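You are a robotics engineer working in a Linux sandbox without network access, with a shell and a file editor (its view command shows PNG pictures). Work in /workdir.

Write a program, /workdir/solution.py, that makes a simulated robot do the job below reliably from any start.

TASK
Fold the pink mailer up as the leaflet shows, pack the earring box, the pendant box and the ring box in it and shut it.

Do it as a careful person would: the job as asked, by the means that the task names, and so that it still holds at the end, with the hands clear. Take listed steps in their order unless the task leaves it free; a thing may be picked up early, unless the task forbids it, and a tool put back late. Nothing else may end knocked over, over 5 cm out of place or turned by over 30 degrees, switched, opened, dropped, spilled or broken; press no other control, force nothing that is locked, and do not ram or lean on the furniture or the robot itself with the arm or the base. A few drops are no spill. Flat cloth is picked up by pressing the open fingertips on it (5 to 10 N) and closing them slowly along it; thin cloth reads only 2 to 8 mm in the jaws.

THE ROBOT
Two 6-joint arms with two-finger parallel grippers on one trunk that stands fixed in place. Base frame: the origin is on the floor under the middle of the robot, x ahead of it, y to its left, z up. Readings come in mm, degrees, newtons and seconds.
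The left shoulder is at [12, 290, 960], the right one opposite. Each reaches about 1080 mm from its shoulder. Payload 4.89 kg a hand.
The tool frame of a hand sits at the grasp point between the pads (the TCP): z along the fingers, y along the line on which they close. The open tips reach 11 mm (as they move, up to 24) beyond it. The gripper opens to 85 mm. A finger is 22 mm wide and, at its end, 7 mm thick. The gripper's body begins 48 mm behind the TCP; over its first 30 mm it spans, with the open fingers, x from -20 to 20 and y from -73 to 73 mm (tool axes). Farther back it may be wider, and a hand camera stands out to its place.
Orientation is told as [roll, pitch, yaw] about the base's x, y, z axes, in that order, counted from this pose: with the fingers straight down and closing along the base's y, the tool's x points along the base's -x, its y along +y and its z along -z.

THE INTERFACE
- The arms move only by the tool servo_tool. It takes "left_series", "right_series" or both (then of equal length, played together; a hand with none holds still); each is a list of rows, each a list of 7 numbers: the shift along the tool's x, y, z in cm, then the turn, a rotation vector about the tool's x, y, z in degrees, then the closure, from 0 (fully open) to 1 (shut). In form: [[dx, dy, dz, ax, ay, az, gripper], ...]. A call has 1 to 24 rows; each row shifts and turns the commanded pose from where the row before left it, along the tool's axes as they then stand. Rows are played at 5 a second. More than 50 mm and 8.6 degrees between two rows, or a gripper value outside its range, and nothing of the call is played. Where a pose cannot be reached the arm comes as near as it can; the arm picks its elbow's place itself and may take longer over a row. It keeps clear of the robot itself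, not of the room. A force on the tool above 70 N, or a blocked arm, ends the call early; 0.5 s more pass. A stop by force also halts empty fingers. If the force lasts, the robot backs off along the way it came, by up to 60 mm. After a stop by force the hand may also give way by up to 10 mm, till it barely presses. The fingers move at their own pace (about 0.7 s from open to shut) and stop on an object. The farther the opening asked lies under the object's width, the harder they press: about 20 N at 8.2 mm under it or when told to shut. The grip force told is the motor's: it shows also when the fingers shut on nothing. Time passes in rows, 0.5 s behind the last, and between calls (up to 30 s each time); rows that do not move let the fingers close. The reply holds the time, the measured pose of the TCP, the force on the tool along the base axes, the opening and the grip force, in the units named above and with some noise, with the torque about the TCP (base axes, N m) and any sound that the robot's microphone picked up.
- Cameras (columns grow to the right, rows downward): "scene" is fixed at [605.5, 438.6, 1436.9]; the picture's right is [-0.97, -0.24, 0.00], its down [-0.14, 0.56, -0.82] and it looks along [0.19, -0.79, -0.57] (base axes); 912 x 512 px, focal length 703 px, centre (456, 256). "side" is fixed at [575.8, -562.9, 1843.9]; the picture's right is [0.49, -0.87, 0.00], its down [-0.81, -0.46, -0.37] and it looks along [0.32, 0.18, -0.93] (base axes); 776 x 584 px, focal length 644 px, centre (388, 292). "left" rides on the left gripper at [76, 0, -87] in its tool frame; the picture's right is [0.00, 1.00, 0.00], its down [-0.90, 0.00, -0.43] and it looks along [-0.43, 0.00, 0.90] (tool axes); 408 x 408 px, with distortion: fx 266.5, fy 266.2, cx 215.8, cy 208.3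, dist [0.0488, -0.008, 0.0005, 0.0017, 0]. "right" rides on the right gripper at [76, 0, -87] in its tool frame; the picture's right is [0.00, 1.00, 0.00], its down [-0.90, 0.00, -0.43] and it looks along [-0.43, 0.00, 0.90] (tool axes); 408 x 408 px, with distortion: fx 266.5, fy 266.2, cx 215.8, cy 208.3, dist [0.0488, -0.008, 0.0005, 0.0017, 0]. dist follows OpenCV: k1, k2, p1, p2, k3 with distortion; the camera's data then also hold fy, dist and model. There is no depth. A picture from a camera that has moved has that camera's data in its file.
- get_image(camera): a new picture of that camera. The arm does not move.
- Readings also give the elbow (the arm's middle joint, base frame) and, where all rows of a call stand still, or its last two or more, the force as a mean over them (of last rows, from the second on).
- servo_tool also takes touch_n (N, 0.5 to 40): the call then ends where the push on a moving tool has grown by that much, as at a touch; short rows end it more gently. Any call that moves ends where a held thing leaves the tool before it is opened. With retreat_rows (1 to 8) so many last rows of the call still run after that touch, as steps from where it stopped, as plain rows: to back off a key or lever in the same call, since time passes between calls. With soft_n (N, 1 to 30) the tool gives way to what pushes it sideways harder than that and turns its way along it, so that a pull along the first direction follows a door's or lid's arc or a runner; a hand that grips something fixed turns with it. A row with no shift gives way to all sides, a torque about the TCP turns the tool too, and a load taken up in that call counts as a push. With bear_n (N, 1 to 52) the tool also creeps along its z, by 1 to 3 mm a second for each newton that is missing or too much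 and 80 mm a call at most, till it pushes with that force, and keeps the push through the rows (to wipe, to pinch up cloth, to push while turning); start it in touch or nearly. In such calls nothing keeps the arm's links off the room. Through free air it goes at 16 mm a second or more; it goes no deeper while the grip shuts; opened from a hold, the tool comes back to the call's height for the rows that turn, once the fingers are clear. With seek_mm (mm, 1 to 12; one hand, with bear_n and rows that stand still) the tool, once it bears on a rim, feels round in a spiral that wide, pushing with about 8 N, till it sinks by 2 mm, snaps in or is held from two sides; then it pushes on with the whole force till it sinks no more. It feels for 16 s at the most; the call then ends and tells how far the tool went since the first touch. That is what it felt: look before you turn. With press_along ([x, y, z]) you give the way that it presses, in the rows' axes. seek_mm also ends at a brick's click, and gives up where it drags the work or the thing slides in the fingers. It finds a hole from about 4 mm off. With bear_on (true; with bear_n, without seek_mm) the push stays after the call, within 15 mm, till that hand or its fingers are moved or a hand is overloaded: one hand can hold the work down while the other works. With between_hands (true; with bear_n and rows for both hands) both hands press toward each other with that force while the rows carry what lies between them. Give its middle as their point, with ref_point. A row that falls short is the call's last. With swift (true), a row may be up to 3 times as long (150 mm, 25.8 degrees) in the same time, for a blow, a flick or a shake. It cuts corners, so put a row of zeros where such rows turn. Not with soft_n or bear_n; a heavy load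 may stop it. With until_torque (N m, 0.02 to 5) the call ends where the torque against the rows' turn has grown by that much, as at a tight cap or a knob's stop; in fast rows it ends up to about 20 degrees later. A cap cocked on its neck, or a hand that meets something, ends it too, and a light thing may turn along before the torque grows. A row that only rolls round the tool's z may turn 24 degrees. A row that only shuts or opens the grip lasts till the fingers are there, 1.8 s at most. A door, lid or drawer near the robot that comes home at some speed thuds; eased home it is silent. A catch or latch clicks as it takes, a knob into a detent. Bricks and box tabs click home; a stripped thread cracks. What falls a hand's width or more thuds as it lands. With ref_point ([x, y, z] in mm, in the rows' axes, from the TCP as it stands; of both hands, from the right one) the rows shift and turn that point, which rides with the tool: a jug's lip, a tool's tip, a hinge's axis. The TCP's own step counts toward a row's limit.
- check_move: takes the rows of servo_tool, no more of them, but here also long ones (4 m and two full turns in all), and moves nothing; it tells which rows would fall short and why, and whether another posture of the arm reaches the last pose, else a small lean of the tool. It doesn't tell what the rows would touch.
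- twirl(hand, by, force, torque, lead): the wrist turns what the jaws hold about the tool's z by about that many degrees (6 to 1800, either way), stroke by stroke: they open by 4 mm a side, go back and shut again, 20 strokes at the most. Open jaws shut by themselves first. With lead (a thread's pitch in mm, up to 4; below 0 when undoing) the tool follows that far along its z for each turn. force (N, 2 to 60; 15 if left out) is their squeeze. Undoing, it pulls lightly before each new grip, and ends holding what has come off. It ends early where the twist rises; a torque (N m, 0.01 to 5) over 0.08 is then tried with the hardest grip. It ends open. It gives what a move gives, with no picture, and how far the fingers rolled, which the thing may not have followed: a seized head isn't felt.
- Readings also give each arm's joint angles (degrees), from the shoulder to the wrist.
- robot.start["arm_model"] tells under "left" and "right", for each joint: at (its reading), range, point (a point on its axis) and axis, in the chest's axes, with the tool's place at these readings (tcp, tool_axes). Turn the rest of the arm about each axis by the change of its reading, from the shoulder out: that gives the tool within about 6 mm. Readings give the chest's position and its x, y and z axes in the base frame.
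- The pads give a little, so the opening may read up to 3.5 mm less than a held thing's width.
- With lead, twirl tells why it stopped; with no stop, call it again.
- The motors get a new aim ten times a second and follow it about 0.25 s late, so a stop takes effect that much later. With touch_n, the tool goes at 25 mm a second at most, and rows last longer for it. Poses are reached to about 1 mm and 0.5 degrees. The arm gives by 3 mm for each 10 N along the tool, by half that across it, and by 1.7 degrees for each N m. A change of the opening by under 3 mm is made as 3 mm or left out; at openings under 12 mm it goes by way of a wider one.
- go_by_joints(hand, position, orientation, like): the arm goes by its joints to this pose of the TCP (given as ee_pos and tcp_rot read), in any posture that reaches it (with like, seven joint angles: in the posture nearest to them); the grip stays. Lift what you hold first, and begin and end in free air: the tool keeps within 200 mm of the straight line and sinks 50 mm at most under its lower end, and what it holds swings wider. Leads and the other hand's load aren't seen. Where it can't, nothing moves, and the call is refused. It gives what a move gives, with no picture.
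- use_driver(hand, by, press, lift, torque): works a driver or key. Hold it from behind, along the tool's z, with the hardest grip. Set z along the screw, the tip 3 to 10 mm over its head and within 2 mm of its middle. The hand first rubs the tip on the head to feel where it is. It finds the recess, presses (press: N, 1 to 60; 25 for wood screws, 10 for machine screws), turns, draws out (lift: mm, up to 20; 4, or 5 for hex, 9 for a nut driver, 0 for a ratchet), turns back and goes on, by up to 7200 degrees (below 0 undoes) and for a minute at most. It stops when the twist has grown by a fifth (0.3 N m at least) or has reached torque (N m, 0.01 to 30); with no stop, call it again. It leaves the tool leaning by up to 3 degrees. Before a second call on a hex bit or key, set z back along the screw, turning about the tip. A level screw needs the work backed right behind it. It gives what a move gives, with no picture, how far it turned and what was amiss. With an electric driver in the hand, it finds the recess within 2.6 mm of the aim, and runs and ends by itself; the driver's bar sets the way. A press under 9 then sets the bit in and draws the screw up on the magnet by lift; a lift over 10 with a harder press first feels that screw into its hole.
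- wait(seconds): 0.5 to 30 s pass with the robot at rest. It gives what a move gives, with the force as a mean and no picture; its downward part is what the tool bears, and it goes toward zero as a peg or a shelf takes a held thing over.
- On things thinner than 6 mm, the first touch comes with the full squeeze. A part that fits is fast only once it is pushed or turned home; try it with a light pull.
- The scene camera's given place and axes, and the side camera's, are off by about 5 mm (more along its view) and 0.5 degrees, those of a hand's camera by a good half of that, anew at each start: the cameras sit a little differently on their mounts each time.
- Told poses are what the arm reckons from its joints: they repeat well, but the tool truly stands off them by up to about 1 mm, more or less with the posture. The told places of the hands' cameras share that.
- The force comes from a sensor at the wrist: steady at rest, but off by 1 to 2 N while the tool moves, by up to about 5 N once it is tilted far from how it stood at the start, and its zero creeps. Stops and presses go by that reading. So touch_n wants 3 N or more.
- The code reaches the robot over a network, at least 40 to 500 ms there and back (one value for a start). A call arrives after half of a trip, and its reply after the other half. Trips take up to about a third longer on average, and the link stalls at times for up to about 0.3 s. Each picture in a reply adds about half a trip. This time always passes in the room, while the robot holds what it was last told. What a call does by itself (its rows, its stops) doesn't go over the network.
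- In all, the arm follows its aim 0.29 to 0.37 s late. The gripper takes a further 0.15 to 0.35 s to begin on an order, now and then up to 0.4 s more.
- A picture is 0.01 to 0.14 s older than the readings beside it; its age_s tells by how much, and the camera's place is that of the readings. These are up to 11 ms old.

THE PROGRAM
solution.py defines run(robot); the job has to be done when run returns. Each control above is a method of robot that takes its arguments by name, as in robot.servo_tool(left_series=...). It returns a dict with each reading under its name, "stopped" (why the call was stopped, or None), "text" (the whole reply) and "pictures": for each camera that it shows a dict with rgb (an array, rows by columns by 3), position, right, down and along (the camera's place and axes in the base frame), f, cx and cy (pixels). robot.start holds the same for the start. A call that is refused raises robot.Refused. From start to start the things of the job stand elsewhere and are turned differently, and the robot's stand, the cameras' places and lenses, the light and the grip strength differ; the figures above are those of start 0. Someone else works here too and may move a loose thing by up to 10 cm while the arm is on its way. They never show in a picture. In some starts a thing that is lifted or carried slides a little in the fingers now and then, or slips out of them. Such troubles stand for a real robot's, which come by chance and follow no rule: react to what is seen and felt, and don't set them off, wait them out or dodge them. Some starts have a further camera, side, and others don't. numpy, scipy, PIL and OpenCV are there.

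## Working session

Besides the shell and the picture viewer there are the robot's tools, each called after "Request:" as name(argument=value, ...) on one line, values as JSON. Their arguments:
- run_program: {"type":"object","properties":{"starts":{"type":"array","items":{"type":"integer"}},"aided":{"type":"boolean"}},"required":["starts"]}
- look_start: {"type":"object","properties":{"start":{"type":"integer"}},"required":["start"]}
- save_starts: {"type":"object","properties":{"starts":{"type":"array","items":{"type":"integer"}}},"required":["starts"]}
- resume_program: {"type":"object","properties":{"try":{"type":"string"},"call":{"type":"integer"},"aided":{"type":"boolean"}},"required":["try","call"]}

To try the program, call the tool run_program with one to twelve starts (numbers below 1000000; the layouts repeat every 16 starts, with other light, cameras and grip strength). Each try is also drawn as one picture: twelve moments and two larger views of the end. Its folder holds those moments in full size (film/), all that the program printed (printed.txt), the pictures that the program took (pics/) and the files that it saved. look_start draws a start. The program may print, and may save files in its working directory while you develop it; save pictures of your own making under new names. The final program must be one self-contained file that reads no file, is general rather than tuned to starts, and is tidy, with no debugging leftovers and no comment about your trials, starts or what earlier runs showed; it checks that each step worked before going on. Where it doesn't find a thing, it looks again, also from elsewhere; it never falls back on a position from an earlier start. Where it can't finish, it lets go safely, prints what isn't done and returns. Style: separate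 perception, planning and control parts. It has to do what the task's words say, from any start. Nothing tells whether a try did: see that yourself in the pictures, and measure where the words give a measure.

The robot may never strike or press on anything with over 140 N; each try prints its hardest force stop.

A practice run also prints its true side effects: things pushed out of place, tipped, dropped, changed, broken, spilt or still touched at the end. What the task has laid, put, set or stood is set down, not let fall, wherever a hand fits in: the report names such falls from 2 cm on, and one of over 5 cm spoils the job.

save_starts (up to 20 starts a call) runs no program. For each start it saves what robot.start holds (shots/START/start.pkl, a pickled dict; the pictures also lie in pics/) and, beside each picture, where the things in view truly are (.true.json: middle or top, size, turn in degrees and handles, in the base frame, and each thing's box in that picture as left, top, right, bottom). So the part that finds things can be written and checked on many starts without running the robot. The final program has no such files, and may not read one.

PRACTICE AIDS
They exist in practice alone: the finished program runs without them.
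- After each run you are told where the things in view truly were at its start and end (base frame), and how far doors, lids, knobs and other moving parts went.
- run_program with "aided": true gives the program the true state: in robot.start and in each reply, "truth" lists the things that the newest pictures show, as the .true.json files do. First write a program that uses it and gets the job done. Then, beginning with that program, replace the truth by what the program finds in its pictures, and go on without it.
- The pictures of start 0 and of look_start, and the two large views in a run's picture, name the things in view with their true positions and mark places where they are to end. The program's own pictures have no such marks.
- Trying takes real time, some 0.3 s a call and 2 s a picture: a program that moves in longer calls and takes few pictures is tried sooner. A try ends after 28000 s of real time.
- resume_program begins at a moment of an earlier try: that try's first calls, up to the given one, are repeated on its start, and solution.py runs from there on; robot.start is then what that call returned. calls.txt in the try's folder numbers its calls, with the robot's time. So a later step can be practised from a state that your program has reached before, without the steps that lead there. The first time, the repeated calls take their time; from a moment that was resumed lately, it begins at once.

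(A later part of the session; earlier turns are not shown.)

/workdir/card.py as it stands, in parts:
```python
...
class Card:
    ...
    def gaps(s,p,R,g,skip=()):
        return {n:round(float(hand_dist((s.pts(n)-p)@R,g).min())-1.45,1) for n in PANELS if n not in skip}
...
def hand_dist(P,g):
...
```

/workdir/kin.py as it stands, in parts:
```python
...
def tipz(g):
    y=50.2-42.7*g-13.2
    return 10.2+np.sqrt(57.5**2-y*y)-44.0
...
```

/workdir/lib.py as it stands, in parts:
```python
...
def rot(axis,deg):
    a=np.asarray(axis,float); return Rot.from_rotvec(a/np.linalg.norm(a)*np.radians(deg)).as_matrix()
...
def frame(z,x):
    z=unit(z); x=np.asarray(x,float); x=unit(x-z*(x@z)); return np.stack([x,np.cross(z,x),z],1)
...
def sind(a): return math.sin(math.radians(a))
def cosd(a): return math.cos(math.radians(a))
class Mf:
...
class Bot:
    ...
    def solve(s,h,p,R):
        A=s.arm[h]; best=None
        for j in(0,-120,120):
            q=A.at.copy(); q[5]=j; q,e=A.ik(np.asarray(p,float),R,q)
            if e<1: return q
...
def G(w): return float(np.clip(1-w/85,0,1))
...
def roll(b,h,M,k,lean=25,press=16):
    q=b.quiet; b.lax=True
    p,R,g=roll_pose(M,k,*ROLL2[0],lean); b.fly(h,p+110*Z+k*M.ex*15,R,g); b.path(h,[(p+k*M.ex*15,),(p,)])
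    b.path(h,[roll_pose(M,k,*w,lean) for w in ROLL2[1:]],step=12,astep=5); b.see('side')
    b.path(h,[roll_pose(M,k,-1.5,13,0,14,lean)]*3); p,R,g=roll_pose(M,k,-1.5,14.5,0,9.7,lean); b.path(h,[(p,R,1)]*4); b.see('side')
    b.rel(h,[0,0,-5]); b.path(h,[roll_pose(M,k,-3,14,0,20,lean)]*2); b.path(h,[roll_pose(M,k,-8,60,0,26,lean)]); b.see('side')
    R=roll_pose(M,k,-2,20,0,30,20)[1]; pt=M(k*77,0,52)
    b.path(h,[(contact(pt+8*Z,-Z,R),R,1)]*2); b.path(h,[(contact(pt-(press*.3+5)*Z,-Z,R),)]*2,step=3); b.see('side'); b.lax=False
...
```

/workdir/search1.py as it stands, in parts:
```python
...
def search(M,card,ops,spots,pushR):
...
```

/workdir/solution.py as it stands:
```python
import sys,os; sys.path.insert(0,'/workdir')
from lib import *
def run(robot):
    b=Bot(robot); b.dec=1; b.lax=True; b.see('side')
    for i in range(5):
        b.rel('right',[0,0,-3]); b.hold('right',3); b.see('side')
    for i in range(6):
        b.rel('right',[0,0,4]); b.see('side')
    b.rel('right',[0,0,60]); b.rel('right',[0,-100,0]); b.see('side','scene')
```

```bash
cd /workdir && for r in 016 017 018 028 029 030 031 032; do echo "== $r"; tail -n +4 runs/${r}_start0/solution.py; done | cut -c1-240; cut -c1-150 runs/028*/printed.txt | head -24;  cut -c1-150 runs/016*/printed.txt | grep SEE | head
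```

```text
== 016
    b=Bot(robot); b.see('side'); M=b.M(); b.quiet=True
    for n,step,yaw in((15,5,-150),(8,5,-90),(25,10,-150),(15,2.5,-90),(15,10,-150)):
        b.slide(M,Mf(800,-370,yaw),X=-135,n=n,step=step); b.see('right','side'); M=b.M()
== 017
def run(robot):
    b=Bot(robot); b.see('side'); M=b.M(); b.quiet=True
    for i in range(5):
        d=wrap(180-M.yaw); e=np.array([742,-290,740])-M.o
        if abs(d)<3 and abs(e).max()<4: break
        if abs(d)>30: e=np.array([790,-340,740])-M.o
        b.slide(M,Mf(*(M.o+e)[:2],M.yaw+d*1.25),X=-126,n=20,step=8,g=0,flip=1); b.see('right','side'); M=b.M()
    else: raise RuntimeError('pose')
    b.go('right',[560,-400,900],R0,1)
    RL=tilted(-70,35,180)
    b.go('left',[600,-100,950],tilted(-70,0,180),1)
    b.pin('left',M(-45,-30,3),RL,30); print('held',b.n)
    C=Card(M)
    fold(b,'right',C,'rfe',-70,33,168,tilted(-10,45,180))
    fold(b,'right',C,'rbe',70,33,168,tilted(15,45,180))
    print('ears',b.n)
    fold(b,'right',C,'row',0,85,90,tilted(0,45,180))
    b.unpin('left'); b.go('left',[600,50,950],tilted(-70,0,180)); b.see('side'); print('P1 done',b.n)
== 018
    b=Bot(robot); b.quiet=True; b.see('side')
    LH=lambda: b.go('left',[600,50,950],tilted(-70,0,180))
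    LH(); b.go('right',[560,-380,900]); b.go('right',[650,-360,920],R0)
    C=Card(b.M(),rfe=90,rbe=90)
    b.carry(C,'rbe',Mf(820,-350,180),flip=-1); b.see('side'); C=Card(b.M(),rfe=90,rbe=90)
    b.carry(C,'rbe',Mf(850,-350,90),flip=-1); b.see('side','right'); M=b.M(); C=Card(M,rfe=90,rbe=90)
    b.go('right',[560,-420,900],R0,1)
    b.go('left',[650,-150,950])
    b.pin('left',M(45,115,3),tilted(-70,35,180),30)
    fold(b,'right',C,'tf',-25,31,172,tilted(10,45,180))
    b.unpin('left'); LH(); b.go('right',[560,-380,900]); b.go('right',[650,-360,920],R0); b.see('side'); print('P2 done',b.n)
    C=Card(b.M(),rfe=90,rbe=90)
    b.carry(C,'rbe',Mf(710,-350,25),flip=-1); b.see('side','right'); M=b.M(); C=Card(M,rfe=90,rbe=90)
    b.go('right',[760,-420,950]); b.go('right',[560,-480,950],R0,1); b.see('side'); print('P3 placed',b.n)
== 028
    b=Bot(robot); b.dec=1; b.see('side','right','left'); M=Mf(700,-332,-91); b.lax=True
    b.cmd['left']=roll_pose(M,-1,*ROLL[-1],25)[:2]; b.grip['left']=G(14); b.grip['right']=G(14)
    b.path('left',[roll_pose(M,-1,-2,24,0,22,25)]*3)
    for n in (16,12,9,6):
        b.hold('right',8,bear_n=n,bear_on=True); b.see('side','right','scene')
    b.path('left',[roll_pose(M,-1,-2,20,0,14,25)]*3); b.see('side','right','scene')
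    b.path('left',[roll_pose(M,-1,-1.5,20,0,9,25)]*3); b.see('side','right','scene')
== 029
    b=Bot(robot); b.dec=1; b.see('side'); M=Mf(700,-332,-91); b.lax=True
    print(b.T['pink mailer right front ear'],b.T['pink mailer right back ear'],b.T['pink mailer left front ear'])
    b.cmd['left']=roll_pose(M,-1,*ROLL[4],25)[:2]; b.grip['left']=G(40); b.grip['right']=G(14)
    for w in [(-2,43,35,26),(-2,46,22,20),(-2,42,22,20),(-2,38,12,20),(-2,32,0,18),(-2,26,0,14),(-1.5,21,0,9)]:
        b.path('left',[roll_pose(M,-1,*w,25)]*2,step=12,astep=5); b.see('side')
== 030
    b=Bot(robot); b.dec=1; b.see('side'); M=Mf(700,-332,-91); b.lax=True
    p,R,g=F2(Mf(700.5,-332,-91),1,78,78,3); b.cmd['right']=p,R; b.grip['right']=g
    for z,w in((801,20),(798,14),(796,14),(794,14),(792,14),(790,14),(788,14),(786,14),(784,14),(788,14),(791,14),(793,14)):
        b.path('right',[([*p[:2],z],R,G(w))]*3); b.see('side')
    b.quiet=True
    p,R,g=roll_pose(M,-1,*ROLL[0],25); b.fly('left',p+110*Z-M.ex*15,R,g); b.go('left',p-M.ex*15); b.go('left',p)
    b.path('left',[roll_pose(M,-1,*w,25) for w in ROLL[1:4]],step=12,astep=5); b.quiet=False; b.see('side')
    for w in ROLL[4:]+[(-1.5,20,0,9),(-2,20,0,30)]:
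        b.path('left',[roll_pose(M,-1,*w,25)]*2,step=12,astep=5); b.see('side')
== 031
    b=Bot(robot); b.dec=1; b.see('side'); M=Mf(701,-332,-91); b.lax=True
    b.cmd['left']=roll_pose(Mf(700,-332,-91),-1,-2,20,0,14,25)[:2]; b.grip['left']=G(14)
    p,R,g=roll_pose(M,-1,-1.5,18,0,9.5,25); b.path('left',[(p,R,1)]*4); b.see('side'); print(b.last['text'])
    b.rel('left',[0,0,-3]); b.see('side')
    b.rel('left',[0,0,-3]); b.see('side')
    for w in [(-2,18,0,20),(-2,20,0,30)]:
        b.path('left',[roll_pose(M,-1,*w,25)]*2,step=12,astep=5); b.see('side')
== 032
    b=Bot(robot); b.dec=1; b.see('side'); M=Mf(701,-332,-91); b.lax=True
    b.cmd['left']=roll_pose(Mf(700,-332,-91),-1,-2,22,0,24,25)[:2]; b.grip['left']=G(24)
    b.path('left',[roll_pose(M,-1,-2,11,0,26,25)]*2); b.see('side')
    p,R,g=roll_pose(M,-1,-1.5,13,0,14,25); b.path('left',[(p,R,g)]*3); b.see('side')
    p,R,g=roll_pose(M,-1,-1.5,14.5,0,9.7,25); b.path('left',[(p,R,1)]*4); b.see('side','left')
    for i in range(3): b.rel('left',[0,0,-3]); b.see('side')
    for w in [(-2,14,0,20),(-2,20,0,30)]:
        b.path('left',[roll_pose(M,-1,*w,25)]*2,step=12,astep=5); b.see('side')
3 SEE [700.0, -332.0, 741.0] -91.0 0 lfe=91.1 liw=102.8 low=89.8 lwt=69.3 rbe=90.4 rfe=89.4 row=41.2
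4 l [ 696.4 -257.9  786.8] e [ 0.5  0.2 -0.1] 0.4 F [-0.5  3.4 -0.8] o 22.7  
5 r [ 701.  -412.2  792.4] e [ 0.1 -0.3  0.2] 0.2 F [ 1.3 -1.2 16.5] o 17.1  
8 SEE [700.0, -332.0, 742.0] -91.0 0 lfe=91.1 liw=93.4 low=89.0 lwt=63.6 rbe=90.4 rfe=89.4 row=41.2
9 r [ 700.9 -412.3  787.7] e [-0.3  0.   5.5] 0.4 F [-0.2 -1.7 12. ] o 16.5  
12 SEE [700.0, -332.0, 742.0] -91.0 0 lfe=91.1 liw=93.4 low=89.0 lwt=63.6 rbe=90.5 rfe=89.5 row=41.2
13 r [ 700.6 -412.   789.6] e [-0.7 -0.2  4.7] 0.5 F [0.5 0.  9.4] o 16.5  
16 SEE [700.0, -332.0, 742.0] -91.0 0 lfe=91.0 liw=93.4 low=89.0 lwt=63.5 rbe=90.7 rfe=89.7 row=41.2
17 r [ 699.8 -412.2  791.5] e [-0.5  0.3  5. ] 0.7 F [ 1.2 -1.2  7.2] o 15.1  
20 SEE [700.0, -332.0, 742.0] -91.0 0 lfe=91.0 liw=93.5 low=89.1 lwt=63.5 rbe=90.9 rfe=89.9 row=41.2
21 l [ 696.4 -253.9  783. ] e [ 0.5 -0.2  0.7] 0.5 F [0.5 2.3 2.5] o 14.8  
24 SEE [701.0, -332.0, 741.0] -91.0 0 lfe=89.7 liw=104.9 low=89.4 lwt=66.1 rbe=91.0 rfe=90.0 row=41.2
25 l [ 696.4 -251.9  783. ] e [ 0.5 -0.3 -1.1] 0.5 F [-0.4  1.9  0.1] o 9.5  stopped in row 3 (left hand): the held thing left the tool
28 SEE [701.0, -333.0, 742.0] -91.0 0 lfe=89.6 liw=113.6 low=90.1 lwt=65.6 rbe=91.1 rfe=90.0 row=41.2
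1 SEE [767.0, -352.0, 741.0] -89.0 0 
10 SEE [800.0, -359.0, 742.0] -131.0 0 
18 SEE [790.0, -361.0, 742.0] -108.0 0 
26 SEE [803.0, -363.0, 742.0] -136.0 0 
35 SEE [793.0, -362.0, 742.0] -106.0 0 
43 SEE [802.0, -366.0, 742.0] -134.0 0 
```

```bash
cd /workdir && cat > t.py <<'E'
import json,glob,numpy as np,cv2
def rect(x):
    a=np.radians(x['yaw']-90*0); R=np.array([[np.cos(a),-np.sin(a)],[np.sin(a),np.cos(a)]]); s=np.array(x['size'][:2])/2
    P=np.array([[1,1],[1,-1],[-1,-1],[-1,1]])*s; P=np.vstack([np.linspace(a,b,30) for a,b in zip(P,np.roll(P,-1,0))]); return P@R.T+x['centre'][:2]
for s in range(16):
    T={}
    for f in glob.glob(f'shots/{s}/pics/*.true.json'):
        t=json.load(open(f))
        for x in (t['things'] if isinstance(t,dict) else t): T[x['name']]=x
    B=[n for n in T if n.endswith(' box')]; O=[n for n in T if 'size' in T[n] and 'centre' in T[n] and 'mailer' not in n]
    out=[]
    for n in sorted(B):
        d=sorted((np.linalg.norm(rect(T[n])[:,None]-rect(T[o])[None],axis=2).min(),o) for o in O if o!=n)
        out.append(f"{n[:4]}{T[n]['centre'][:2]}{T[n]['yaw']:.0f} {d[0][0]:.0f}{d[0][1][:4]}".replace('.0',''))
    m=T.get('pink mailer',{}); print(s,m.get('centre',[0,0])[:2],m.get('yaw'),' | '.join(out))
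E
python3 t.py
```

```text
0 [824.0, -364.0] -86.0 earr[960, -184]140 51pend | pend[887, -96]177 36ear  | ring[795, -104]12 32ear 
1 [758.0, -342.0] -85.0 earr[636, -87]158 31clea | pend[651, -187]51 32earr | ring[899, -168]45 96buff
2 [711.0, -406.0] -86.0 earr[715, -109]173 27clea | pend[783, -200]-167 39earr | ring[917, -98]54 113pend
3 [835.0, -423.0] -65.0 earr[717, -172]71 48clea | pend[936, -184]172 31ring | ring[854, -213]134 31pend
4 [773.0, -451.0] -76.0 earr[722, -195]131 56clea | pend[881, -188]50 30ring | ring[887, -279]-158 30pend
5 [727.0, -462.0] -44.0 earr[926, -197]85 74pend | pend[826, -88]-93 17buff | ring[796, -208]-172 79pend
6 [774.0, -379.0] 44.0 earr[732, -103]159 16clea | pend[810, -152]11 30earr | ring[965, -228]-118 117pend
7 [828.0, -386.0] -177.0 earr[735, -179]-172 50pend | pend[852, -209]-119 49ring | ring[939, -151]-13 49pend
8 [792.0, -363.0] -82.0 earr[796, -102]-94 25ear  | pend[707, -109]142 18clea | ring[884, -113]-23 38buff
9 [815.0, -434.0] 24.0 earr[657, -176]178 70pend | pend[774, -144]0 62ear  | ring[918, -210]170 109pend
10 [824.0, -372.0] -81.0 earr[682, -153]-24 50pend | pend[790, -98]107 19buff | ring[917, -176]-19 90pend
11 [766.0, -498.0] -97.0 earr[728, -214]-16 37clea | pend[920, -274]-124 89buff | ring[683, -298]-28 45earr
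12 [877.0, -329.0] 166.0 earr[714, -191]22 58pend | pend[818, -124]-25 36ear  | ring[949, -179]178 97pend
13 [819.0, -430.0] 169.0 earr[720, -255]-18 69pend | pend[832, -173]124 45ring | ring[869, -259]164 45pend
14 [774.0, -475.0] -58.0 earr[727, -208]83 20pend | pend[806, -156]-95 20earr | ring[944, -263]167 111pend
15 [822.0, -468.0] -78.0 earr[765, -229]81 27ring | pend[652, -259]36 53earr | ring[845, -223]-31 27earr
```

```bash
cd /workdir && cat > t.py <<'E'
from lib import *
M=Mf(0,0,0); A=dict(fw=89,bw=89,tf=72,lid=0,rlw=89,llw=89)
for m in 'lr': A.update({m+'fe':90,m+'be':90,m+'ow':90,m+'wt':90,m+'iw':90})
C=Card(M,**A)
def boxpts(c,s):
    g=np.mgrid[-1:1.01:.1,-1:1.01:.1,0:1.01:.2].reshape(3,-1).T; return g*[s[0]/2,s[1]/2,s[2]]+[c[0],c[1],742.9]
def pose(c,s,lean,tau,h0,k,extra=6,drop=0,dy=0):
    w=s[0]+extra; g=G(w); R=frame([0,sind(lean),-cosd(lean)],[0,-1,0])
    tip=np.array([0,dy+(s[2]-h0)/2*np.tan(np.radians(lean))*.5,h0+11*sind(lean)]); p=tip-R[:,2]*tipz(g)
    Q=rot([0,1,0],-k*tau); piv=np.array([-k*s[0]/2,0,0])
    return Q@(p-piv)+piv+[c[0],c[1],742.9+drop],Q@R,g
B={'pend':((-28,23),(66,40,18),-1,[]),'earr':((36,-12),(52,52,20),1,['pend']),'ring':((-28,-20),(38,38,24),-1,['pend','earr'])}
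for n,(c,s,k,oth) in B.items():
    print(n)
    for lean in (20,27,34):
        for tau in (0,8,14,20):
            for h0 in ({'pend':(3,6),'earr':(4,8),'ring':(6,12)}[n]):
                p,R,g=pose(c,s,lean,tau,h0,k); G_=C.gaps(p,R,g)
                for o in oth: G_[o]=round(float(hand_dist((boxpts(*B[o][:2])-p)@R,g).min()),1)
                print('  ',lean,tau,h0,sorted(G_.items(),key=lambda x:x[1])[:3])
E
python3 t.py
```

```text
pend
   20 0 3 [('tf', -19.6), ('lwt', -11.5), ('low', -10.5)]
   20 0 6 [('tf', -20.2), ('lwt', -11.4), ('low', -9.4)]
   20 8 3 [('tf', -21.0), ('lwt', -7.2), ('liw', -7.2)]
   20 8 6 [('tf', -21.2), ('lwt', -6.2), ('liw', -6.2)]
   20 14 3 [('tf', -21.0), ('llw', -5.8), ('lwt', -1.4)]
   20 14 6 [('tf', -21.0), ('llw', -6.3), ('lwt', -0.3)]
   20 20 3 [('tf', -20.7), ('floor', -0.2), ('llw', 1.0)]
   20 20 6 [('tf', -21.4), ('llw', 1.9), ('floor', 2.2)]
   27 0 3 [('tf', -11.9), ('lwt', -11.5), ('low', -10.9)]
   27 0 6 [('tf', -12.9), ('lwt', -11.5), ('low', -9.8)]
   27 8 3 [('tf', -13.3), ('lwt', -7.7), ('liw', -7.7)]
   27 8 6 [('tf', -14.3), ('lwt', -6.7), ('liw', -6.7)]
   27 14 3 [('tf', -13.5), ('lwt', -1.8), ('liw', -1.8)]
   27 14 6 [('tf', -14.5), ('llw', -1.2), ('lwt', -0.8)]
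   27 20 3 [('tf', -12.9), ('floor', -0.3), ('llw', 1.6)]
   27 20 6 [('tf', -13.9), ('floor', 2.0), ('llw', 2.6)]
   34 0 3 [('lwt', -11.5), ('low', -11.1), ('liw', -7.5)]
   34 0 6 [('lwt', -11.5), ('low', -10.5), ('liw', -7.5)]
   34 8 3 [('lwt', -8.1), ('liw', -8.1), ('low', -2.8)]
   34 8 6 [('lwt', -7.1), ('liw', -7.1), ('low', -1.8)]
   34 14 3 [('lwt', -2.4), ('liw', -2.4), ('floor', 1.0)]
   34 14 6 [('lwt', -1.4), ('liw', -1.4), ('tf', -0.1)]
   34 20 3 [('floor', 0.2), ('tf', 1.6), ('llw', 2.6)]
   34 20 6 [('tf', 0.4), ('floor', 2.1), ('llw', 3.7)]
earr
   20 0 4 [('rwt', -10.9), ('rfe', -10.8), ('row', -10.8)]
   20 0 8 [('rfe', -10.1), ('rwt', -9.5), ('row', -9.4)]
   20 8 4 [('riw', -8.3), ('rwt', -8.2), ('rfe', -4.0)]
   20 8 8 [('rwt', -7.0), ('riw', -7.0), ('rfe', -2.7)]
   20 14 4 [('rwt', -2.8), ('riw', -2.7), ('fw', 1.1)]
   20 14 8 [('rwt', -1.4), ('riw', -1.3), ('fw', 2.0)]
   20 20 4 [('fw', 0.3), ('floor', 0.8), ('rwt', 2.5)]
   20 20 8 [('fw', 1.1), ('tf', 3.4), ('pend', 3.6)]
   27 0 4 [('row', -11.2), ('rwt', -11.2), ('rfe', -10.8)]
   27 0 8 [('rfe', -10.8), ('row', -9.9), ('rwt', -9.9)]
   27 8 4 [('rwt', -8.7), ('riw', -8.6), ('rfe', -4.7)]
   27 8 8 [('rwt', -7.3), ('riw', -7.2), ('rfe', -3.3)]
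   27 14 4 [('fw', -4.2), ('rwt', -3.2), ('riw', -3.2)]
   27 14 8 [('fw', -3.0), ('rwt', -1.9), ('riw', -1.8)]
   27 20 4 [('fw', -5.1), ('floor', 1.1), ('rwt', 2.0)]
   27 20 8 [('fw', -4.0), ('rwt', 3.6), ('riw', 3.6)]
   34 0 4 [('row', -11.8), ('rwt', -11.8), ('rfe', -10.8)]
   34 0 8 [('rfe', -10.8), ('row', -10.5), ('rwt', -10.5)]
   34 8 4 [('riw', -9.3), ('rwt', -9.2), ('fw', -7.4)]
   34 8 8 [('riw', -7.8), ('rwt', -7.7), ('fw', -7.0)]
   34 14 4 [('fw', -7.0), ('rwt', -3.8), ('riw', -3.7)]
   34 14 8 [('fw', -7.2), ('rwt', -2.5), ('riw', -2.4)]
   34 20 4 [('fw', -7.4), ('floor', 1.1), ('rwt', 1.3)]
   34 20 8 [('fw', -7.4), ('rwt', 3.0), ('riw', 3.0)]
ring
   20 0 6 [('fw', -4.0), ('liw', -3.4), ('lwt', -3.3)]
   20 0 12 [('fw', -2.4), ('lwt', -1.4), ('liw', -1.4)]
   20 8 6 [('fw', -4.7), ('earr', -4.3), ('floor', 4.6)]
   20 8 12 [('fw', -3.2), ('earr', -2.4), ('lwt', 7.7)]
   20 14 6 [('fw', -5.3), ('earr', -5.0), ('floor', 3.5)]
   20 14 12 [('earr', -4.5), ('fw', -4.1), ('floor', 9.1)]
   20 20 6 [('fw', -6.0), ('earr', -5.9), ('floor', 2.5)]
   20 20 12 [('fw', -5.0), ('earr', -4.4), ('floor', 7.6)]
   27 0 6 [('fw', -7.4), ('lwt', -3.9), ('liw', -3.9)]
   27 0 12 [('fw', -3.5), ('lwt', -1.9), ('liw', -1.8)]
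   27 8 6 [('fw', -7.2), ('earr', -4.6), ('floor', 4.7)]
   27 8 12 [('fw', -5.3), ('earr', -2.6), ('lwt', 7.0)]
   27 14 6 [('fw', -6.9), ('earr', -5.2), ('floor', 3.7)]
   27 14 12 [('fw', -6.7), ('earr', -4.5), ('floor', 9.1)]
   27 20 6 [('fw', -7.4), ('earr', -6.2), ('floor', 2.7)]
   27 20 12 [('fw', -7.2), ('earr', -4.4), ('floor', 7.6)]
   34 0 6 [('fw', -7.3), ('lwt', -4.0), ('liw', -3.9)]
   34 0 12 [('fw', -4.4), ('lwt', -2.0), ('liw', -1.9)]
   34 8 6 [('fw', -8.7), ('earr', -4.7), ('lwt', 4.4)]
   34 8 12 [('fw', -6.7), ('earr', -2.7), ('lwt', 6.4)]
   34 14 6 [('fw', -8.6), ('earr', -5.3), ('floor', 3.6)]
   34 14 12 [('fw', -8.5), ('earr', -4.5), ('floor', 9.2)]
   34 20 6 [('fw', -8.7), ('earr', -6.6), ('floor', 2.6)]
   34 20 12 [('fw', -9.2), ('earr', -4.4), ('floor', 7.8)]
```

```bash
mkdir -p /workdir/parts && cd /workdir/parts && cat > 1_base.py <<'E'
"""Folds the pink mailer, packs the three jewellery boxes in it and shuts it.

A flat panel cannot be picked off the table, and a crease keeps only part of a
fold.  So the blank is first turned so that its ears, side walls and tuck flap
hang over the table's edge, where they are creased.  It is then put together in
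the leaflet's order, packed and shut.  Lengths are in mm, angles in degrees.
"""
import math
import re
from collections import namedtuple

import cv2
import numpy as np
from scipy.spatial.transform import Rotation


# =============================================================================
# Geometry
# =============================================================================

UP = np.array([0.0, 0.0, 1.0])
Pose = namedtuple("Pose", "p R w")  # TCP, tool axes as columns, opening


class Trouble(Exception):
    """A step did not work."""


def sind(angle):
    return math.sin(math.radians(angle))


def cosd(angle):
    return math.cos(math.radians(angle))


def wrap(angle, period=360.0):
    return (angle + period / 2) % period - period / 2


def unit(vector):
    vector = np.asarray(vector, float)
    return vector / np.linalg.norm(vector)


def turn(axis, angle):
    """Rotation matrix about a unit axis."""
    x, y, z = axis
    cross = np.array([[0, -z, y], [z, 0, -x], [-y, x, 0]], float)
    return np.eye(3) + sind(angle) * cross + (1 - cosd(angle)) * cross @ cross


def rotation_vector(R):
    return np.degrees(Rotation.from_matrix(R).as_rotvec())


def rotation_matrix(vector):
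    return Rotation.from_rotvec(np.radians(vector)).as_matrix()


def tool_axes(fingers, camera_side):
    """Tool axes from the fingers' direction and the side that the camera is on."""
    z = unit(fingers)
    x = unit(np.asarray(camera_side, float) - z * np.dot(camera_side, z))
    return np.stack([x, np.cross(z, x), z], axis=1)


def leaning(azimuth, tilt, camera_below=True):
    """Tool axes with the fingers down, leaning by tilt toward the azimuth."""
    ahead = np.array([cosd(azimuth), sind(azimuth), 0.0])
    top = ahead * cosd(tilt) + UP * sind(tilt)
    return tool_axes(ahead * sind(tilt) - UP * cosd(tilt), -top if camera_below else top)


def shifted(pose, shift, w=None):
    return Pose(pose.p + shift, pose.R, pose.w if w is None else w)


class Frame:
    """A level frame with its origin at o, turned by yaw about the vertical."""

    def __init__(self, x, y, z, yaw):
        self.o = np.array([x, y, z], float)
        self.yaw = float(yaw)
        self.R = turn(UP, yaw)
        self.ex, self.ey = self.R[:, 0], self.R[:, 1]

    def __call__(self, x, y, z=0.0):
        return self.o + self.vector(x, y, z)

    def vector(self, x, y, z=0.0):
        return self.R @ np.array([x, y, z], float)

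    def local(self, points):
        return (np.asarray(points) - self.o) @ self.R

    def toward(self, other, share):
        return Frame(*(self.o + (other.o - self.o) * share), self.yaw + (other.yaw - self.yaw) * share)

    def near(self, other, distance, angle):
        return np.linalg.norm(self.o - other.o) <= distance and abs(wrap(self.yaw - other.yaw)) <= angle


# =============================================================================
# Models of the mailer, the boxes and the robot
# =============================================================================

# The mailer's frame has its origin under the middle of the floor, Y toward the
# lid and X toward the right side wall.  Hinge angles are 0 in the flat blank.
THICKNESS = 2.9
HINGE_Z = THICKNESS / 2
BLANK_MIDDLE = (0.0, 47.0)
SIDES = {1: "right", -1: "left"}
ENDS = {1: "back", -1: "front"}
Panel = namedtuple("Panel", "parent hinge outward outline")


def blank_panels():
    def mirrored(half):
        return half + [(-x, y) for x, y in reversed(half)]

    notch = [(11.0, -97.0), (9.5, -91.5), (5.5, -87.5)]
    panels = {
        "floor": Panel(None, None, None, mirrored([(83, -49), (83, 49)])),
        "front wall": Panel("floor", (0, -49), (0, -1), mirrored([(80.5, -49), (80.5, -97)] + notch)),
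        "back wall": Panel("floor", (0, 49), (0, 1), mirrored([(80.5, 49), (80.5, 97)])),
        "lid": Panel("back wall", (0, 97), (0, 1), mirrored([(72.3, 97), (72.3, 191.5)])),
        "flap": Panel("lid", (0, 191.5), (0, 1), mirrored([(67, 191.5), (67, 215), (58, 230), (46, 234)])),
    }
    for k, side in SIDES.items():
        def add(name, parent, hinge, outline, s=1):
            panels[f"{side} {name}"] = Panel(parent, (k * hinge, 0), (k, 0), [(k * x, s * y) for x, y in outline])

        for s, end in ENDS.items():
            add(f"{end} ear", f"{end} wall", 80.5, [(80.5, 52.5), (125, 52.5), (125, 79), (100, 95), (80.5, 95)], s)
        add("outer wall", "floor", 83, [(83, -50.3), (131.5, -50.3), (131.5, 50.3), (83, 50.3)])
        add("wall top", f"{side} outer wall", 131.5, [(131.5, -46.5), (138.3, -46.5), (138.3, 46.5), (131.5, 46.5)])
        add("inner wall", f"{side} wall top", 138.3, [(138.3, -46), (184, -43.5), (184, 43.5), (138.3, 46)])
        add("wing", "lid", 72.3, [(72.3, 99), (85, 103), (100, 116), (111, 138), (111, 170), (98, 181), (72.3, 183)])
    return panels


PANELS = blank_panels()


class Card:
    """The mailer as it stands: its frame and its hinge angles."""

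    def __init__(self, frame, angles=None):
        self.frame = frame
        self.angles = dict(angles or {})
        self._placed = {"floor": (frame.R, frame.o)}

    def angle(self, name):
        return self.angles.get(name, 0.0)

    def folded(self, angles):
        return Card(self.frame, {**self.angles, **angles})

    def moved(self, frame):
        return Card(frame, self.angles)

    def placed(self, name):
        """Rotation and shift that take a panel from the flat blank to the base frame."""
        if name not in self._placed:
            parent, hinge, outward, _ = PANELS[name]
            R, t = self.placed(parent)
            fold = turn((outward[1], -outward[0], 0), self.angle(name))
            pivot = np.array([*hinge, HINGE_Z])
            self._placed[name] = R @ fold, R @ (pivot - fold @ pivot) + t
        return self._placed[name]

    def point(self, name, x, y, z=HINGE_Z):
        R, t = self.placed(name)
        return R @ np.array([x, y, z]) + t


# size, place along the mailer's X, and the pads' height over the box's foot
BoxKind = namedtuple("BoxKind", "size slot grip_height")
BOXES = {
    "earring box": BoxKind((52.0, 52.0, 20.0), 41.8, 6.0),
    "pendant box": BoxKind((40.0, 66.0, 18.0), -47.8, 4.0),
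    "ring box": BoxKind((38.0, 38.0, 24.0), -6.0, 11.0),
}

FULL_OPENING = 85.0
PAD_THICKNESS = 7.5
PAD_HALF_WIDTH = 11.0


def tip_reach(w):
    """How far the fingertips stand beyond the TCP at an opening."""
    return math.sqrt(57.5 ** 2 - (w / 2 - 5.6) ** 2) - 33.8


def hand_spheres(pose):
    """Spheres (x, y, z, radius) that cover the gripper, its camera and the flange."""
    half, tip, shut = pose.w / 2, tip_reach(pose.w), 1 - pose.w / FULL_OPENING
    spheres = [(0, 0, -85, 30), (0, 0, -110, 40), (0, 0, -135, 42), (0, 0, -165, 42), (0, 0, -200, 44),
               (0, 0, -242, 48), (0, 0, -270, 46), (82, 0, -100, 24), (58, 0, -115, 13),
               (-45, 0, -100, 20), (-45, 0, -122, 20)]
    for s in (-1, 1):
        joint = np.array([0, s * (half + 18), tip - 51])
        knuckle = np.array([0, s * (55 - 6 * shut), 24 * shut - 90])
        spheres += [(x, s * (half + 4), tip - z, 4.5) for x in (-7, 0, 7) for z in (4, 12, 20, 28, 34)]
        spheres += [(0, s * (half + 5), tip - 24, 11), (0, s * (half + 10), tip - 38, 14), (*joint, 15),
                    (*(joint + knuckle) / 2, 16), (*knuckle, 16)]
        spheres += [(x, s * (half + 13) / 2, (tip - 123) / 2, 11) for x in (-9, 9)]
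    spheres = np.array(spheres, float)
    return np.c_[spheres[:, :3] @ pose.R.T + pose.p, spheres[:, 3]]


def sphere_gap(a, b):
    return (np.linalg.norm(a[:, None, :3] - b[None, :, :3], axis=2) - a[:, None, 3] - b[None, :, 3]).min()


class Arm:
    """Kinematics of one arm, from the model in the start readings."""

    def __init__(self, start, side):
        model = start["arm_model"][side]
        chest, origin = np.array(start["chest axes"]).T, np.array(start["chest position"])
        self.moving = [i for i, (low, high) in enumerate(model["range"]) if high > low]
        self.zero = np.array(model["at"])[self.moving]
        self.limits = np.array(model["range"])[self.moving]
        self.points = np.array(model["point"])[self.moving] @ chest.T + origin
        self.axes = [unit(chest @ model["axis"][i]) for i in self.moving]
        self.tcp = chest @ model["tcp"] + origin
        self.tool = chest @ np.array(model["tool_axes"]).T

    def forward(self, joints):
        """TCP, tool axes, and a point on each joint's axis and that axis."""
        R, t, points, axes = np.eye(3), np.zeros(3), [], []
        for point, axis, angle in zip(self.points, self.axes, joints - self.zero):
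            points.append(R @ point + t)
            axes.append(R @ axis)
            step = turn(axis, angle)
            R, t = R @ step, R @ (point - step @ point) + t
        return R @ self.tcp + t, R @ self.tool, np.array(points), np.array(axes)

    def inverse(self, pose, joints):
        """Joint angles near the given ones that reach the pose, or None."""
        for _ in range(60):
            p, R, points, axes = self.forward(joints)
            error = np.r_[pose.p - p, 300 * np.radians(rotation_vector(pose.R @ R.T))]
            if np.linalg.norm(error) < 0.5:
                return joints
            J = np.vstack([np.cross(axes, p - points).T, 300 * axes.T])
            step = np.degrees(np.linalg.solve(J.T @ J + 100 * np.eye(len(joints)), J.T @ error))
            joints = np.clip(joints + step * min(1, 20 / abs(step).max()), *self.limits.T)
        return None

    def track(self, poses):
        """Joint angles along the poses, or None if the arm cannot follow them."""
        for roll in (0, -120, 120):
            course = [np.r_[self.zero[:-1], roll]]
            for pose in poses:
                course.append(self.inverse(pose, course[-1]))
                if course[-1] is None:
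                    break
            else:
                return np.array(course[1:])
        return None

    def spheres(self, joints):
        """Spheres that cover the forearm and the wrist."""
        p, R, points, _ = self.forward(joints)
        elbow, wrist, bend, flange = points[2], points[3], points[4], p - 242 * R[:, 2]
        links = ((elbow, wrist), (wrist + 0.3 * (wrist - bend), bend), (bend + 0.3 * (bend - flange), flange))
        centres = np.vstack([np.linspace(a, b, int(np.linalg.norm(a - b) / 30) + 2) for a, b in links])
        return np.c_[centres, np.full(len(centres), 48.0)]


E
cat > 3_control.py <<'E'
# =============================================================================
# Control
# =============================================================================

ROWS_PER_CALL = 24
COMPLIANCE = np.array([0.15, 0.15, 0.3])  # mm per newton along the tool's axes
FINGERS_DOWN = np.diag([-1.0, 1.0, -1.0])


class Slipped(Trouble):
    """What the hand held has left it."""


class Link:
    """The robot, with its latest readings."""

    def __init__(self, robot):
        self.robot = robot
        self.readings = robot.start
        self.sounds = []

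    def servo(self, side, rows, **options):
        try:
            self.readings = self.robot.servo_tool(**{f"{side}_series": rows}, **options)
        except self.robot.Refused as refusal:
            raise Trouble(f"a move was refused: {refusal}")
        self.sounds.append(str(self.readings.get("heard") or ""))
        return self.readings

    def picture(self, camera):
        return self.robot.get_image(camera=camera)["pictures"][camera]


def rows_between(start, poses, step, turn_step):
    """The poses, with more put in so that no row is longer than the steps."""
    fine = []
    for pose in poses:
        shift, spin = pose.p - start.p, rotation_vector(start.R.T @ pose.R)
        count = max(1, math.ceil(max(np.linalg.norm(shift) / step, np.linalg.norm(spin) / turn_step) - 1e-6))
        fine += [Pose(start.p + shift * i / count, start.R @ rotation_matrix(spin * i / count), pose.w)
                 for i in range(1, count + 1)]
        start = pose
    return fine


def servo_row(a, b):
    closure = min(1.0, max(0.0, 1 - b.w / FULL_OPENING))
    return [float(v) for v in (*(a.R.T @ (b.p - a.p) / 10), *rotation_vector(a.R.T @ b.R), closure)]


class Hand:
    """Moves one hand through poses of the base frame."""

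    def __init__(self, link, side):
        self.link, self.side = link, side
        self.arm = Arm(link.robot.start, side)
        self.other = None
        self.aim = self.pose()
        self.tare = self.force()
        self.kept_height = None

    def reading(self, name):
        return np.array(self.link.readings[f"{self.side}_{name}"], float)

    def opening(self):
        return float(self.reading("opening"))

    def force(self):
        return self.reading("contact_force")

    def joints(self):
        return self.reading("joint angles")[self.arm.moving]

    def pose(self):
        R = Rotation.from_euler("xyz", self.reading("tcp_rot"), degrees=True).as_matrix() @ FINGERS_DOWN
        return Pose(self.reading("ee_pos"), R, min(self.opening(), FULL_OPENING))

    def spheres(self):
        return np.vstack([hand_spheres(self.pose()), self.arm.spheres(self.joints())])

    def resync(self):
        """Takes the robot's aim from the measured pose and the load that deflects it."""
        p, R, _ = self.pose()
        load = self.force() - self.tare
        if np.linalg.norm(load) > 2:
            p = p - R @ (COMPLIANCE * (R.T @ load))
        self.aim = Pose(p, R, self.aim.w)

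    def check(self, poses):
        """Refuses a way that is out of reach or that meets the other arm."""
        others, joints = self.other.spheres(), self.joints()
        before = sphere_gap(self.spheres(), others)
        for pose in poses:
            joints = self.arm.inverse(pose, joints)
            if joints is None:
                raise Trouble(f"the {self.side} hand cannot reach {pose.p.round()}")
            if sphere_gap(np.vstack([hand_spheres(pose), self.arm.spheres(joints)]), others) < min(0, before - 2):
                raise Trouble(f"the {self.side} hand would meet the other arm at {pose.p.round()}")

    def follow(self, poses, step=40.0, turn_step=8.0, holding=False, **options):
        """Goes through the poses; tells whether a touch ended the move."""
        todo = rows_between(self.aim, poses, step, turn_step)
        self.check(todo)
        while todo:
            part, todo = todo[:ROWS_PER_CALL], todo[ROWS_PER_CALL:]
            rows = [servo_row(a, b) for a, b in zip([self.aim] + part, part)]
            reply = self.link.servo(self.side, rows, **options)
            self.aim = part[-1]
            if not reply["stopped"]:
                continue
            self.resync()
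            self.other.restore()
            reason = str(reply["stopped"])
            if "as much as was asked" in reason:
                return True
            if "left the tool" not in reason:
                raise Trouble(f"the {self.side} hand was stopped: {reason}")
            if holding:
                raise Slipped(f"the {self.side} hand lost its hold")
            row = re.search(r"stopped in row (\d+)", reply["text"])
            todo = rows_between(self.aim, part[int(row.group(1)) - 1 if row else -1:] + todo, step, turn_step)
        return False

    def go(self, pose, **options):
        return self.follow([pose], **options)

    def shift(self, shift, **options):
        return self.go(shifted(self.aim, shift), **options)

    def grip(self, w):
        self.go(self.aim._replace(w=w))
        return self.opening()

    def travel(self, pose, height):
        """Goes to a pose in free air, crossing at or above a height, and comes to rest."""
        start, goal = self.aim, self.arm.track([pose])
        if goal is None:
            raise Trouble(f"the {self.side} hand cannot reach {pose.p.round()}")
        a, b = (p + UP * max(0.0, height - p[2]) for p in (start.p, pose.p))
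        joints, goal = self.joints(), goal[0]
        count = int(abs(goal - joints)[3:].max() / 40) + 1
        way = [start._replace(p=a)] if a[2] > start.p[2] else []
        way += [Pose(a + (b - a) * i / count, self.arm.forward(joints + (goal - joints) * i / count)[1], pose.w)
                for i in range(1, count)]
        self.follow(way + [pose._replace(p=b), pose, pose])
        self.tare = self.force()
        self.resync()

    def feel_down(self, pose, above=5.0, below=8.0, force=4.0):
        """Comes down on a surface expected at the pose; gives how much higher it lay, or None."""
        if self.go(shifted(pose, UP * above), touch_n=4 * force) or \
                self.go(shifted(pose, -UP * below), touch_n=force):
            return self.aim.p[2] - pose.p[2]
        return None

    def bear_down(self, force):
        """Presses straight down and keeps pressing while the other hand works."""
        down = [float(v) for v in self.aim.R.T @ -UP]
        self.follow([self.aim] * 4, bear_n=force, bear_on=True, press_along=down)
        self.resync()

    def keep_height(self, height):
        """Holds the TCP at a measured height against a springy load."""
        self.kept_height = None
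        for _ in range(5):
            error = height - self.pose().p[2]
            if abs(error) < 0.5:
                break
            self.follow([shifted(self.aim, UP * error)] * 2)
        self.kept_height = height

    def restore(self):
        """A stop of either hand takes the preload off both; this puts it back."""
        if self.kept_height is not None:
            self.resync()
            self.keep_height(self.kept_height)

    def lift_off(self, shift):
        """Ends a press and moves clear."""
        self.kept_height = None
        self.resync()
        self.shift(shift)
        self.tare = self.force()
        self.resync()

    def best_roll(self, poses):
        """The poses, or the same with the tool rolled half a turn, whichever suits the wrist."""
        choices = []
        for option in (poses, [pose._replace(R=pose.R @ turn(UP, 180)) for pose in poses]):
            course = self.arm.track(option)
            if course is not None:
                choices.append((abs(course[:, -1]).max(), option))
        if not choices:
            raise Trouble(f"the {self.side} hand cannot follow the way from {poses[0].p.round()}")
        return min(choices, key=lambda choice: choice[0])[1]


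E
cd /workdir; for r in 023 024 025 026 027; do echo "== $r"; tail -n +4 runs/${r}_start0/solution.py; done | cut -c1-240; cut -c1-150 runs/030*/printed.txt | head -24; python3 -c "
from kin import tipz
import math
for w in (0,14,40,85): print(tipz(1-w/85), math.sqrt(57.5 ** 2 - (w / 2 - 5.6) ** 2) - 33.8)"
```

```text
== 023
    b=Bot(robot); b.quiet=True; b.see('side','right'); M=b.M()
    E=dict(rfe=90,rbe=90,lfe=90,lbe=90); C=Card(M,**E)
    b.fly('right',M(90,40,130),R0)
    raise_wall(b,'right',C,'rbe',-33,48,amax=100); print('back',b.n); M=b.M(); C=Card(M,**E)
    b.go('right',[620,-480,950]); b.unpin('left',110); b.go('left',[620,-200,950])
    b.pin('left',M(-5,20,3),tilted(-90,35,0),30,up=90)
    raise_wall(b,'right',C,'rfe',-48,38,amax=100); print('front',b.n)
    b.unpin('left',110); b.fly('left',[620,-50,950],tilted(-70,20,180)); b.see('side'); M=b.M(); print('free',b.n)
    b.quiet=False
    p,R,g=F_pose(M,1,46); b.fly('right',p+30*Z,R,g); b.go('right',p+6*Z); b.go('right',p-8*Z,touch_n=3)
    for th in(53,62,70,78,86,92):
        b.path('right',[F_pose(M,1,th,3.5)]*2); b.see('side')
    b.hold('right',6,bear_n=25,bear_on=True); b.see('side','right')
== 024
    b=Bot(robot); b.see('side'); M=Mf(700.5,-332,-91)
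    p,R,g=F2(M,1,38,45); b.fly('right',p+30*Z,R,g); b.go('right',p+6*Z); b.go('right',p-8*Z,touch_n=3)
    for tb,tf in((45,48),(53,53),(62,62),(70,70),(78,78),(86,86),(92,92)):
        b.path('right',[F2(M,1,tb,tf,3)]*2); b.see('side')
    b.hold('right',6,bear_n=25,bear_on=True); b.see('side','right'); M=b.M()
== 025
    b=Bot(robot); b.see('side'); M=Mf(700,-332,-91); b.lax=True
    p,R,g=roll_pose(M,-1,*ROLL[0],25); b.fly('left',p+110*Z-M.ex*15,R,g); b.go('left',p-M.ex*15); b.go('left',p); b.see('side','left')
    for w in ROLL[1:]:
        b.go('left',*roll_pose(M,-1,*w,25),step=12,astep=5); b.see('side'); print(b.F('right'))
    b.see('left','scene')
== 026
    b=Bot(robot); b.see('side'); M=Mf(700,-332,-91); b.lax=True
    b.cmd['left']=roll_pose(M,-1,*ROLL[-1],25)[:2]; b.grip['left']=G(14)
    for w in [(-1.5,20,0,8),(-1.5,17,0,8),(-2,17,0,20),(-2,17,0,30)]:
        b.path('left',[roll_pose(M,-1,*w,25)]*3,step=12,astep=5); print(b.last['left_grip_force']); b.see('side')
    b.see('left','right')
== 027
    b=Bot(robot); b.see('side'); M=Mf(700,-332,-91); b.lax=True
    b.cmd['left']=roll_pose(M,-1,*ROLL[-1],25)[:2]; b.grip['left']=G(14)
    for w in [(-1.5,17,0,14),(-1.5,14,0,14),(-1.5,10,0,14),(-1.5,20,0,14)]:
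        b.path('left',[roll_pose(M,-1,*w,25)]*3,step=12,astep=5); print(b.last['left_grip_force']); b.see('side')
    p,R,g=roll_pose(M,-1,-1.5,20,0,9,25); b.go('left',p,R,1); print(b.last['left_grip_force']); b.see('side')
    for i in range(4):
        b.rel('left',[0,0,-3]); b.hold('left',2); b.see('side')
    b.see('left','right')
1 SEE [700.0, -332.0, 741.0] -91.0 0 bw=72.9 fw=72.5 lbe=90.9 rbe=90.4 rfe=89.3 row=41.2 tf=91.1
2 r [ 699.1 -412.5  801. ] e [0.4 0.7 3.6] 0.2 F [ 2.6 -1.3  7.8] o 19.6  
3 SEE [700.0, -332.0, 741.0] -91.0 0 bw=78.6 fw=76.6 lbe=90.9 rbe=90.9 rfe=89.8 row=41.2 tf=91.1
4 r [ 699.1 -412.5  798. ] e [0.5 0.5 4.3] 0.1 F [2.  0.3 8.9] o 12.3  
5 SEE [700.0, -332.0, 742.0] -91.0 0 bw=81.7 fw=79.5 lbe=90.9 rbe=90.8 rfe=89.7 row=41.2 tf=91.1
6 r [ 699.1 -412.5  796. ] e [0.5 0.5 5.3] 0.2 F [ 0.4  0.7 11.1] o 12.0  
7 SEE [700.0, -332.0, 742.0] -91.0 0 bw=82.7 fw=80.2 lbe=90.9 rbe=90.7 rfe=89.6 row=41.2 tf=91.1
8 r [ 699.1 -412.5  794. ] e [1.5 0.5 6.1] 0.3 F [ 0.1 -0.5 12.5] o 12.9  
9 SEE [700.0, -332.0, 742.0] -91.0 0 bw=84.1 fw=82.6 lbe=90.8 lid=-3.2 rbe=90.6 rfe=89.5 row=41.2 tf=91.1
10 r [ 699.1 -412.5  792. ] e [0.7 0.4 6.7] 0.5 F [ 0.2 -0.9 13.1] o 14.3  
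11 SEE [700.0, -332.0, 741.0] -91.0 0 bw=86.1 fw=84.5 lbe=90.8 lid=-5.9 rbe=90.7 rfe=89.6 row=41.2 tf=91.1
12 r [ 699.1 -412.5  790. ] e [1.6 0.4 7.4] 0.6 F [ 0.1  0.3 13.8] o 14.8  
13 SEE [700.0, -332.0, 742.0] -91.0 0 bw=87.2 fw=86.0 lbe=90.8 lid=-8.2 rbe=90.6 rfe=89.5 row=41.2 tf=91.1
14 r [ 699.1 -412.5  788. ] e [1.4 0.1 6.7] 0.8 F [ 0.8  0.1 13.8] o 17.1  
15 SEE [700.0, -332.0, 742.0] -91.0 0 bw=88.9 fw=89.1 lbe=90.8 lid=-11.2 rbe=90.5 rfe=89.4 row=41.2 tf=91.1
16 r [ 699.1 -412.5  786. ] e [1.4 0.8 7.8] 0.9 F [ 0.7 -1.6 15.7] o 17.6  
17 SEE [700.0, -332.0, 741.0] -91.0 0 bw=89.1 fw=90.2 lbe=90.8 lid=-11.4 rbe=90.9 rfe=89.8 row=41.2 tf=91.1
18 r [ 699.1 -412.5  784. ] e [2.  0.5 8.6] 1.1 F [ 0.2 -1.5 17.4] o 17.9  
19 SEE [700.0, -332.0, 741.0] -91.0 0 bw=89.6 fw=91.5 lbe=90.8 lid=-12.6 rbe=90.8 rfe=89.7 row=41.2 tf=91.1
20 r [ 699.1 -412.5  788. ] e [1.  0.6 5.6] 0.6 F [-0.2  0.3 11. ] o 17.1  
21 SEE [700.0, -332.0, 742.0] -91.0 0 bw=88.5 fw=90.3 lbe=90.8 lid=-10.6 rbe=90.8 rfe=89.8 row=41.2 tf=91.1
22 r [ 699.1 -412.5  791. ] e [0.7 0.3 4.7] 0.5 F [1.  1.1 7.7] o 16.8  
23 SEE [701.0, -332.0, 742.0] -91.0 0 bw=85.9 fw=87.9 lbe=90.8 lid=-6.2 rbe=90.6 rfe=89.6 row=41.2 tf=91.1
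24 r [ 699.1 -412.5  793. ] e [0.6 0.3 4.2] 0.1 F [ 0.5 -0.1  7. ] o 16.0  
23.4167807552994 23.426654628765434
23.68454807876695 23.682953995075792
21.869195944998438 21.867674641572734
10.214202253363624 10.298072520236076
```

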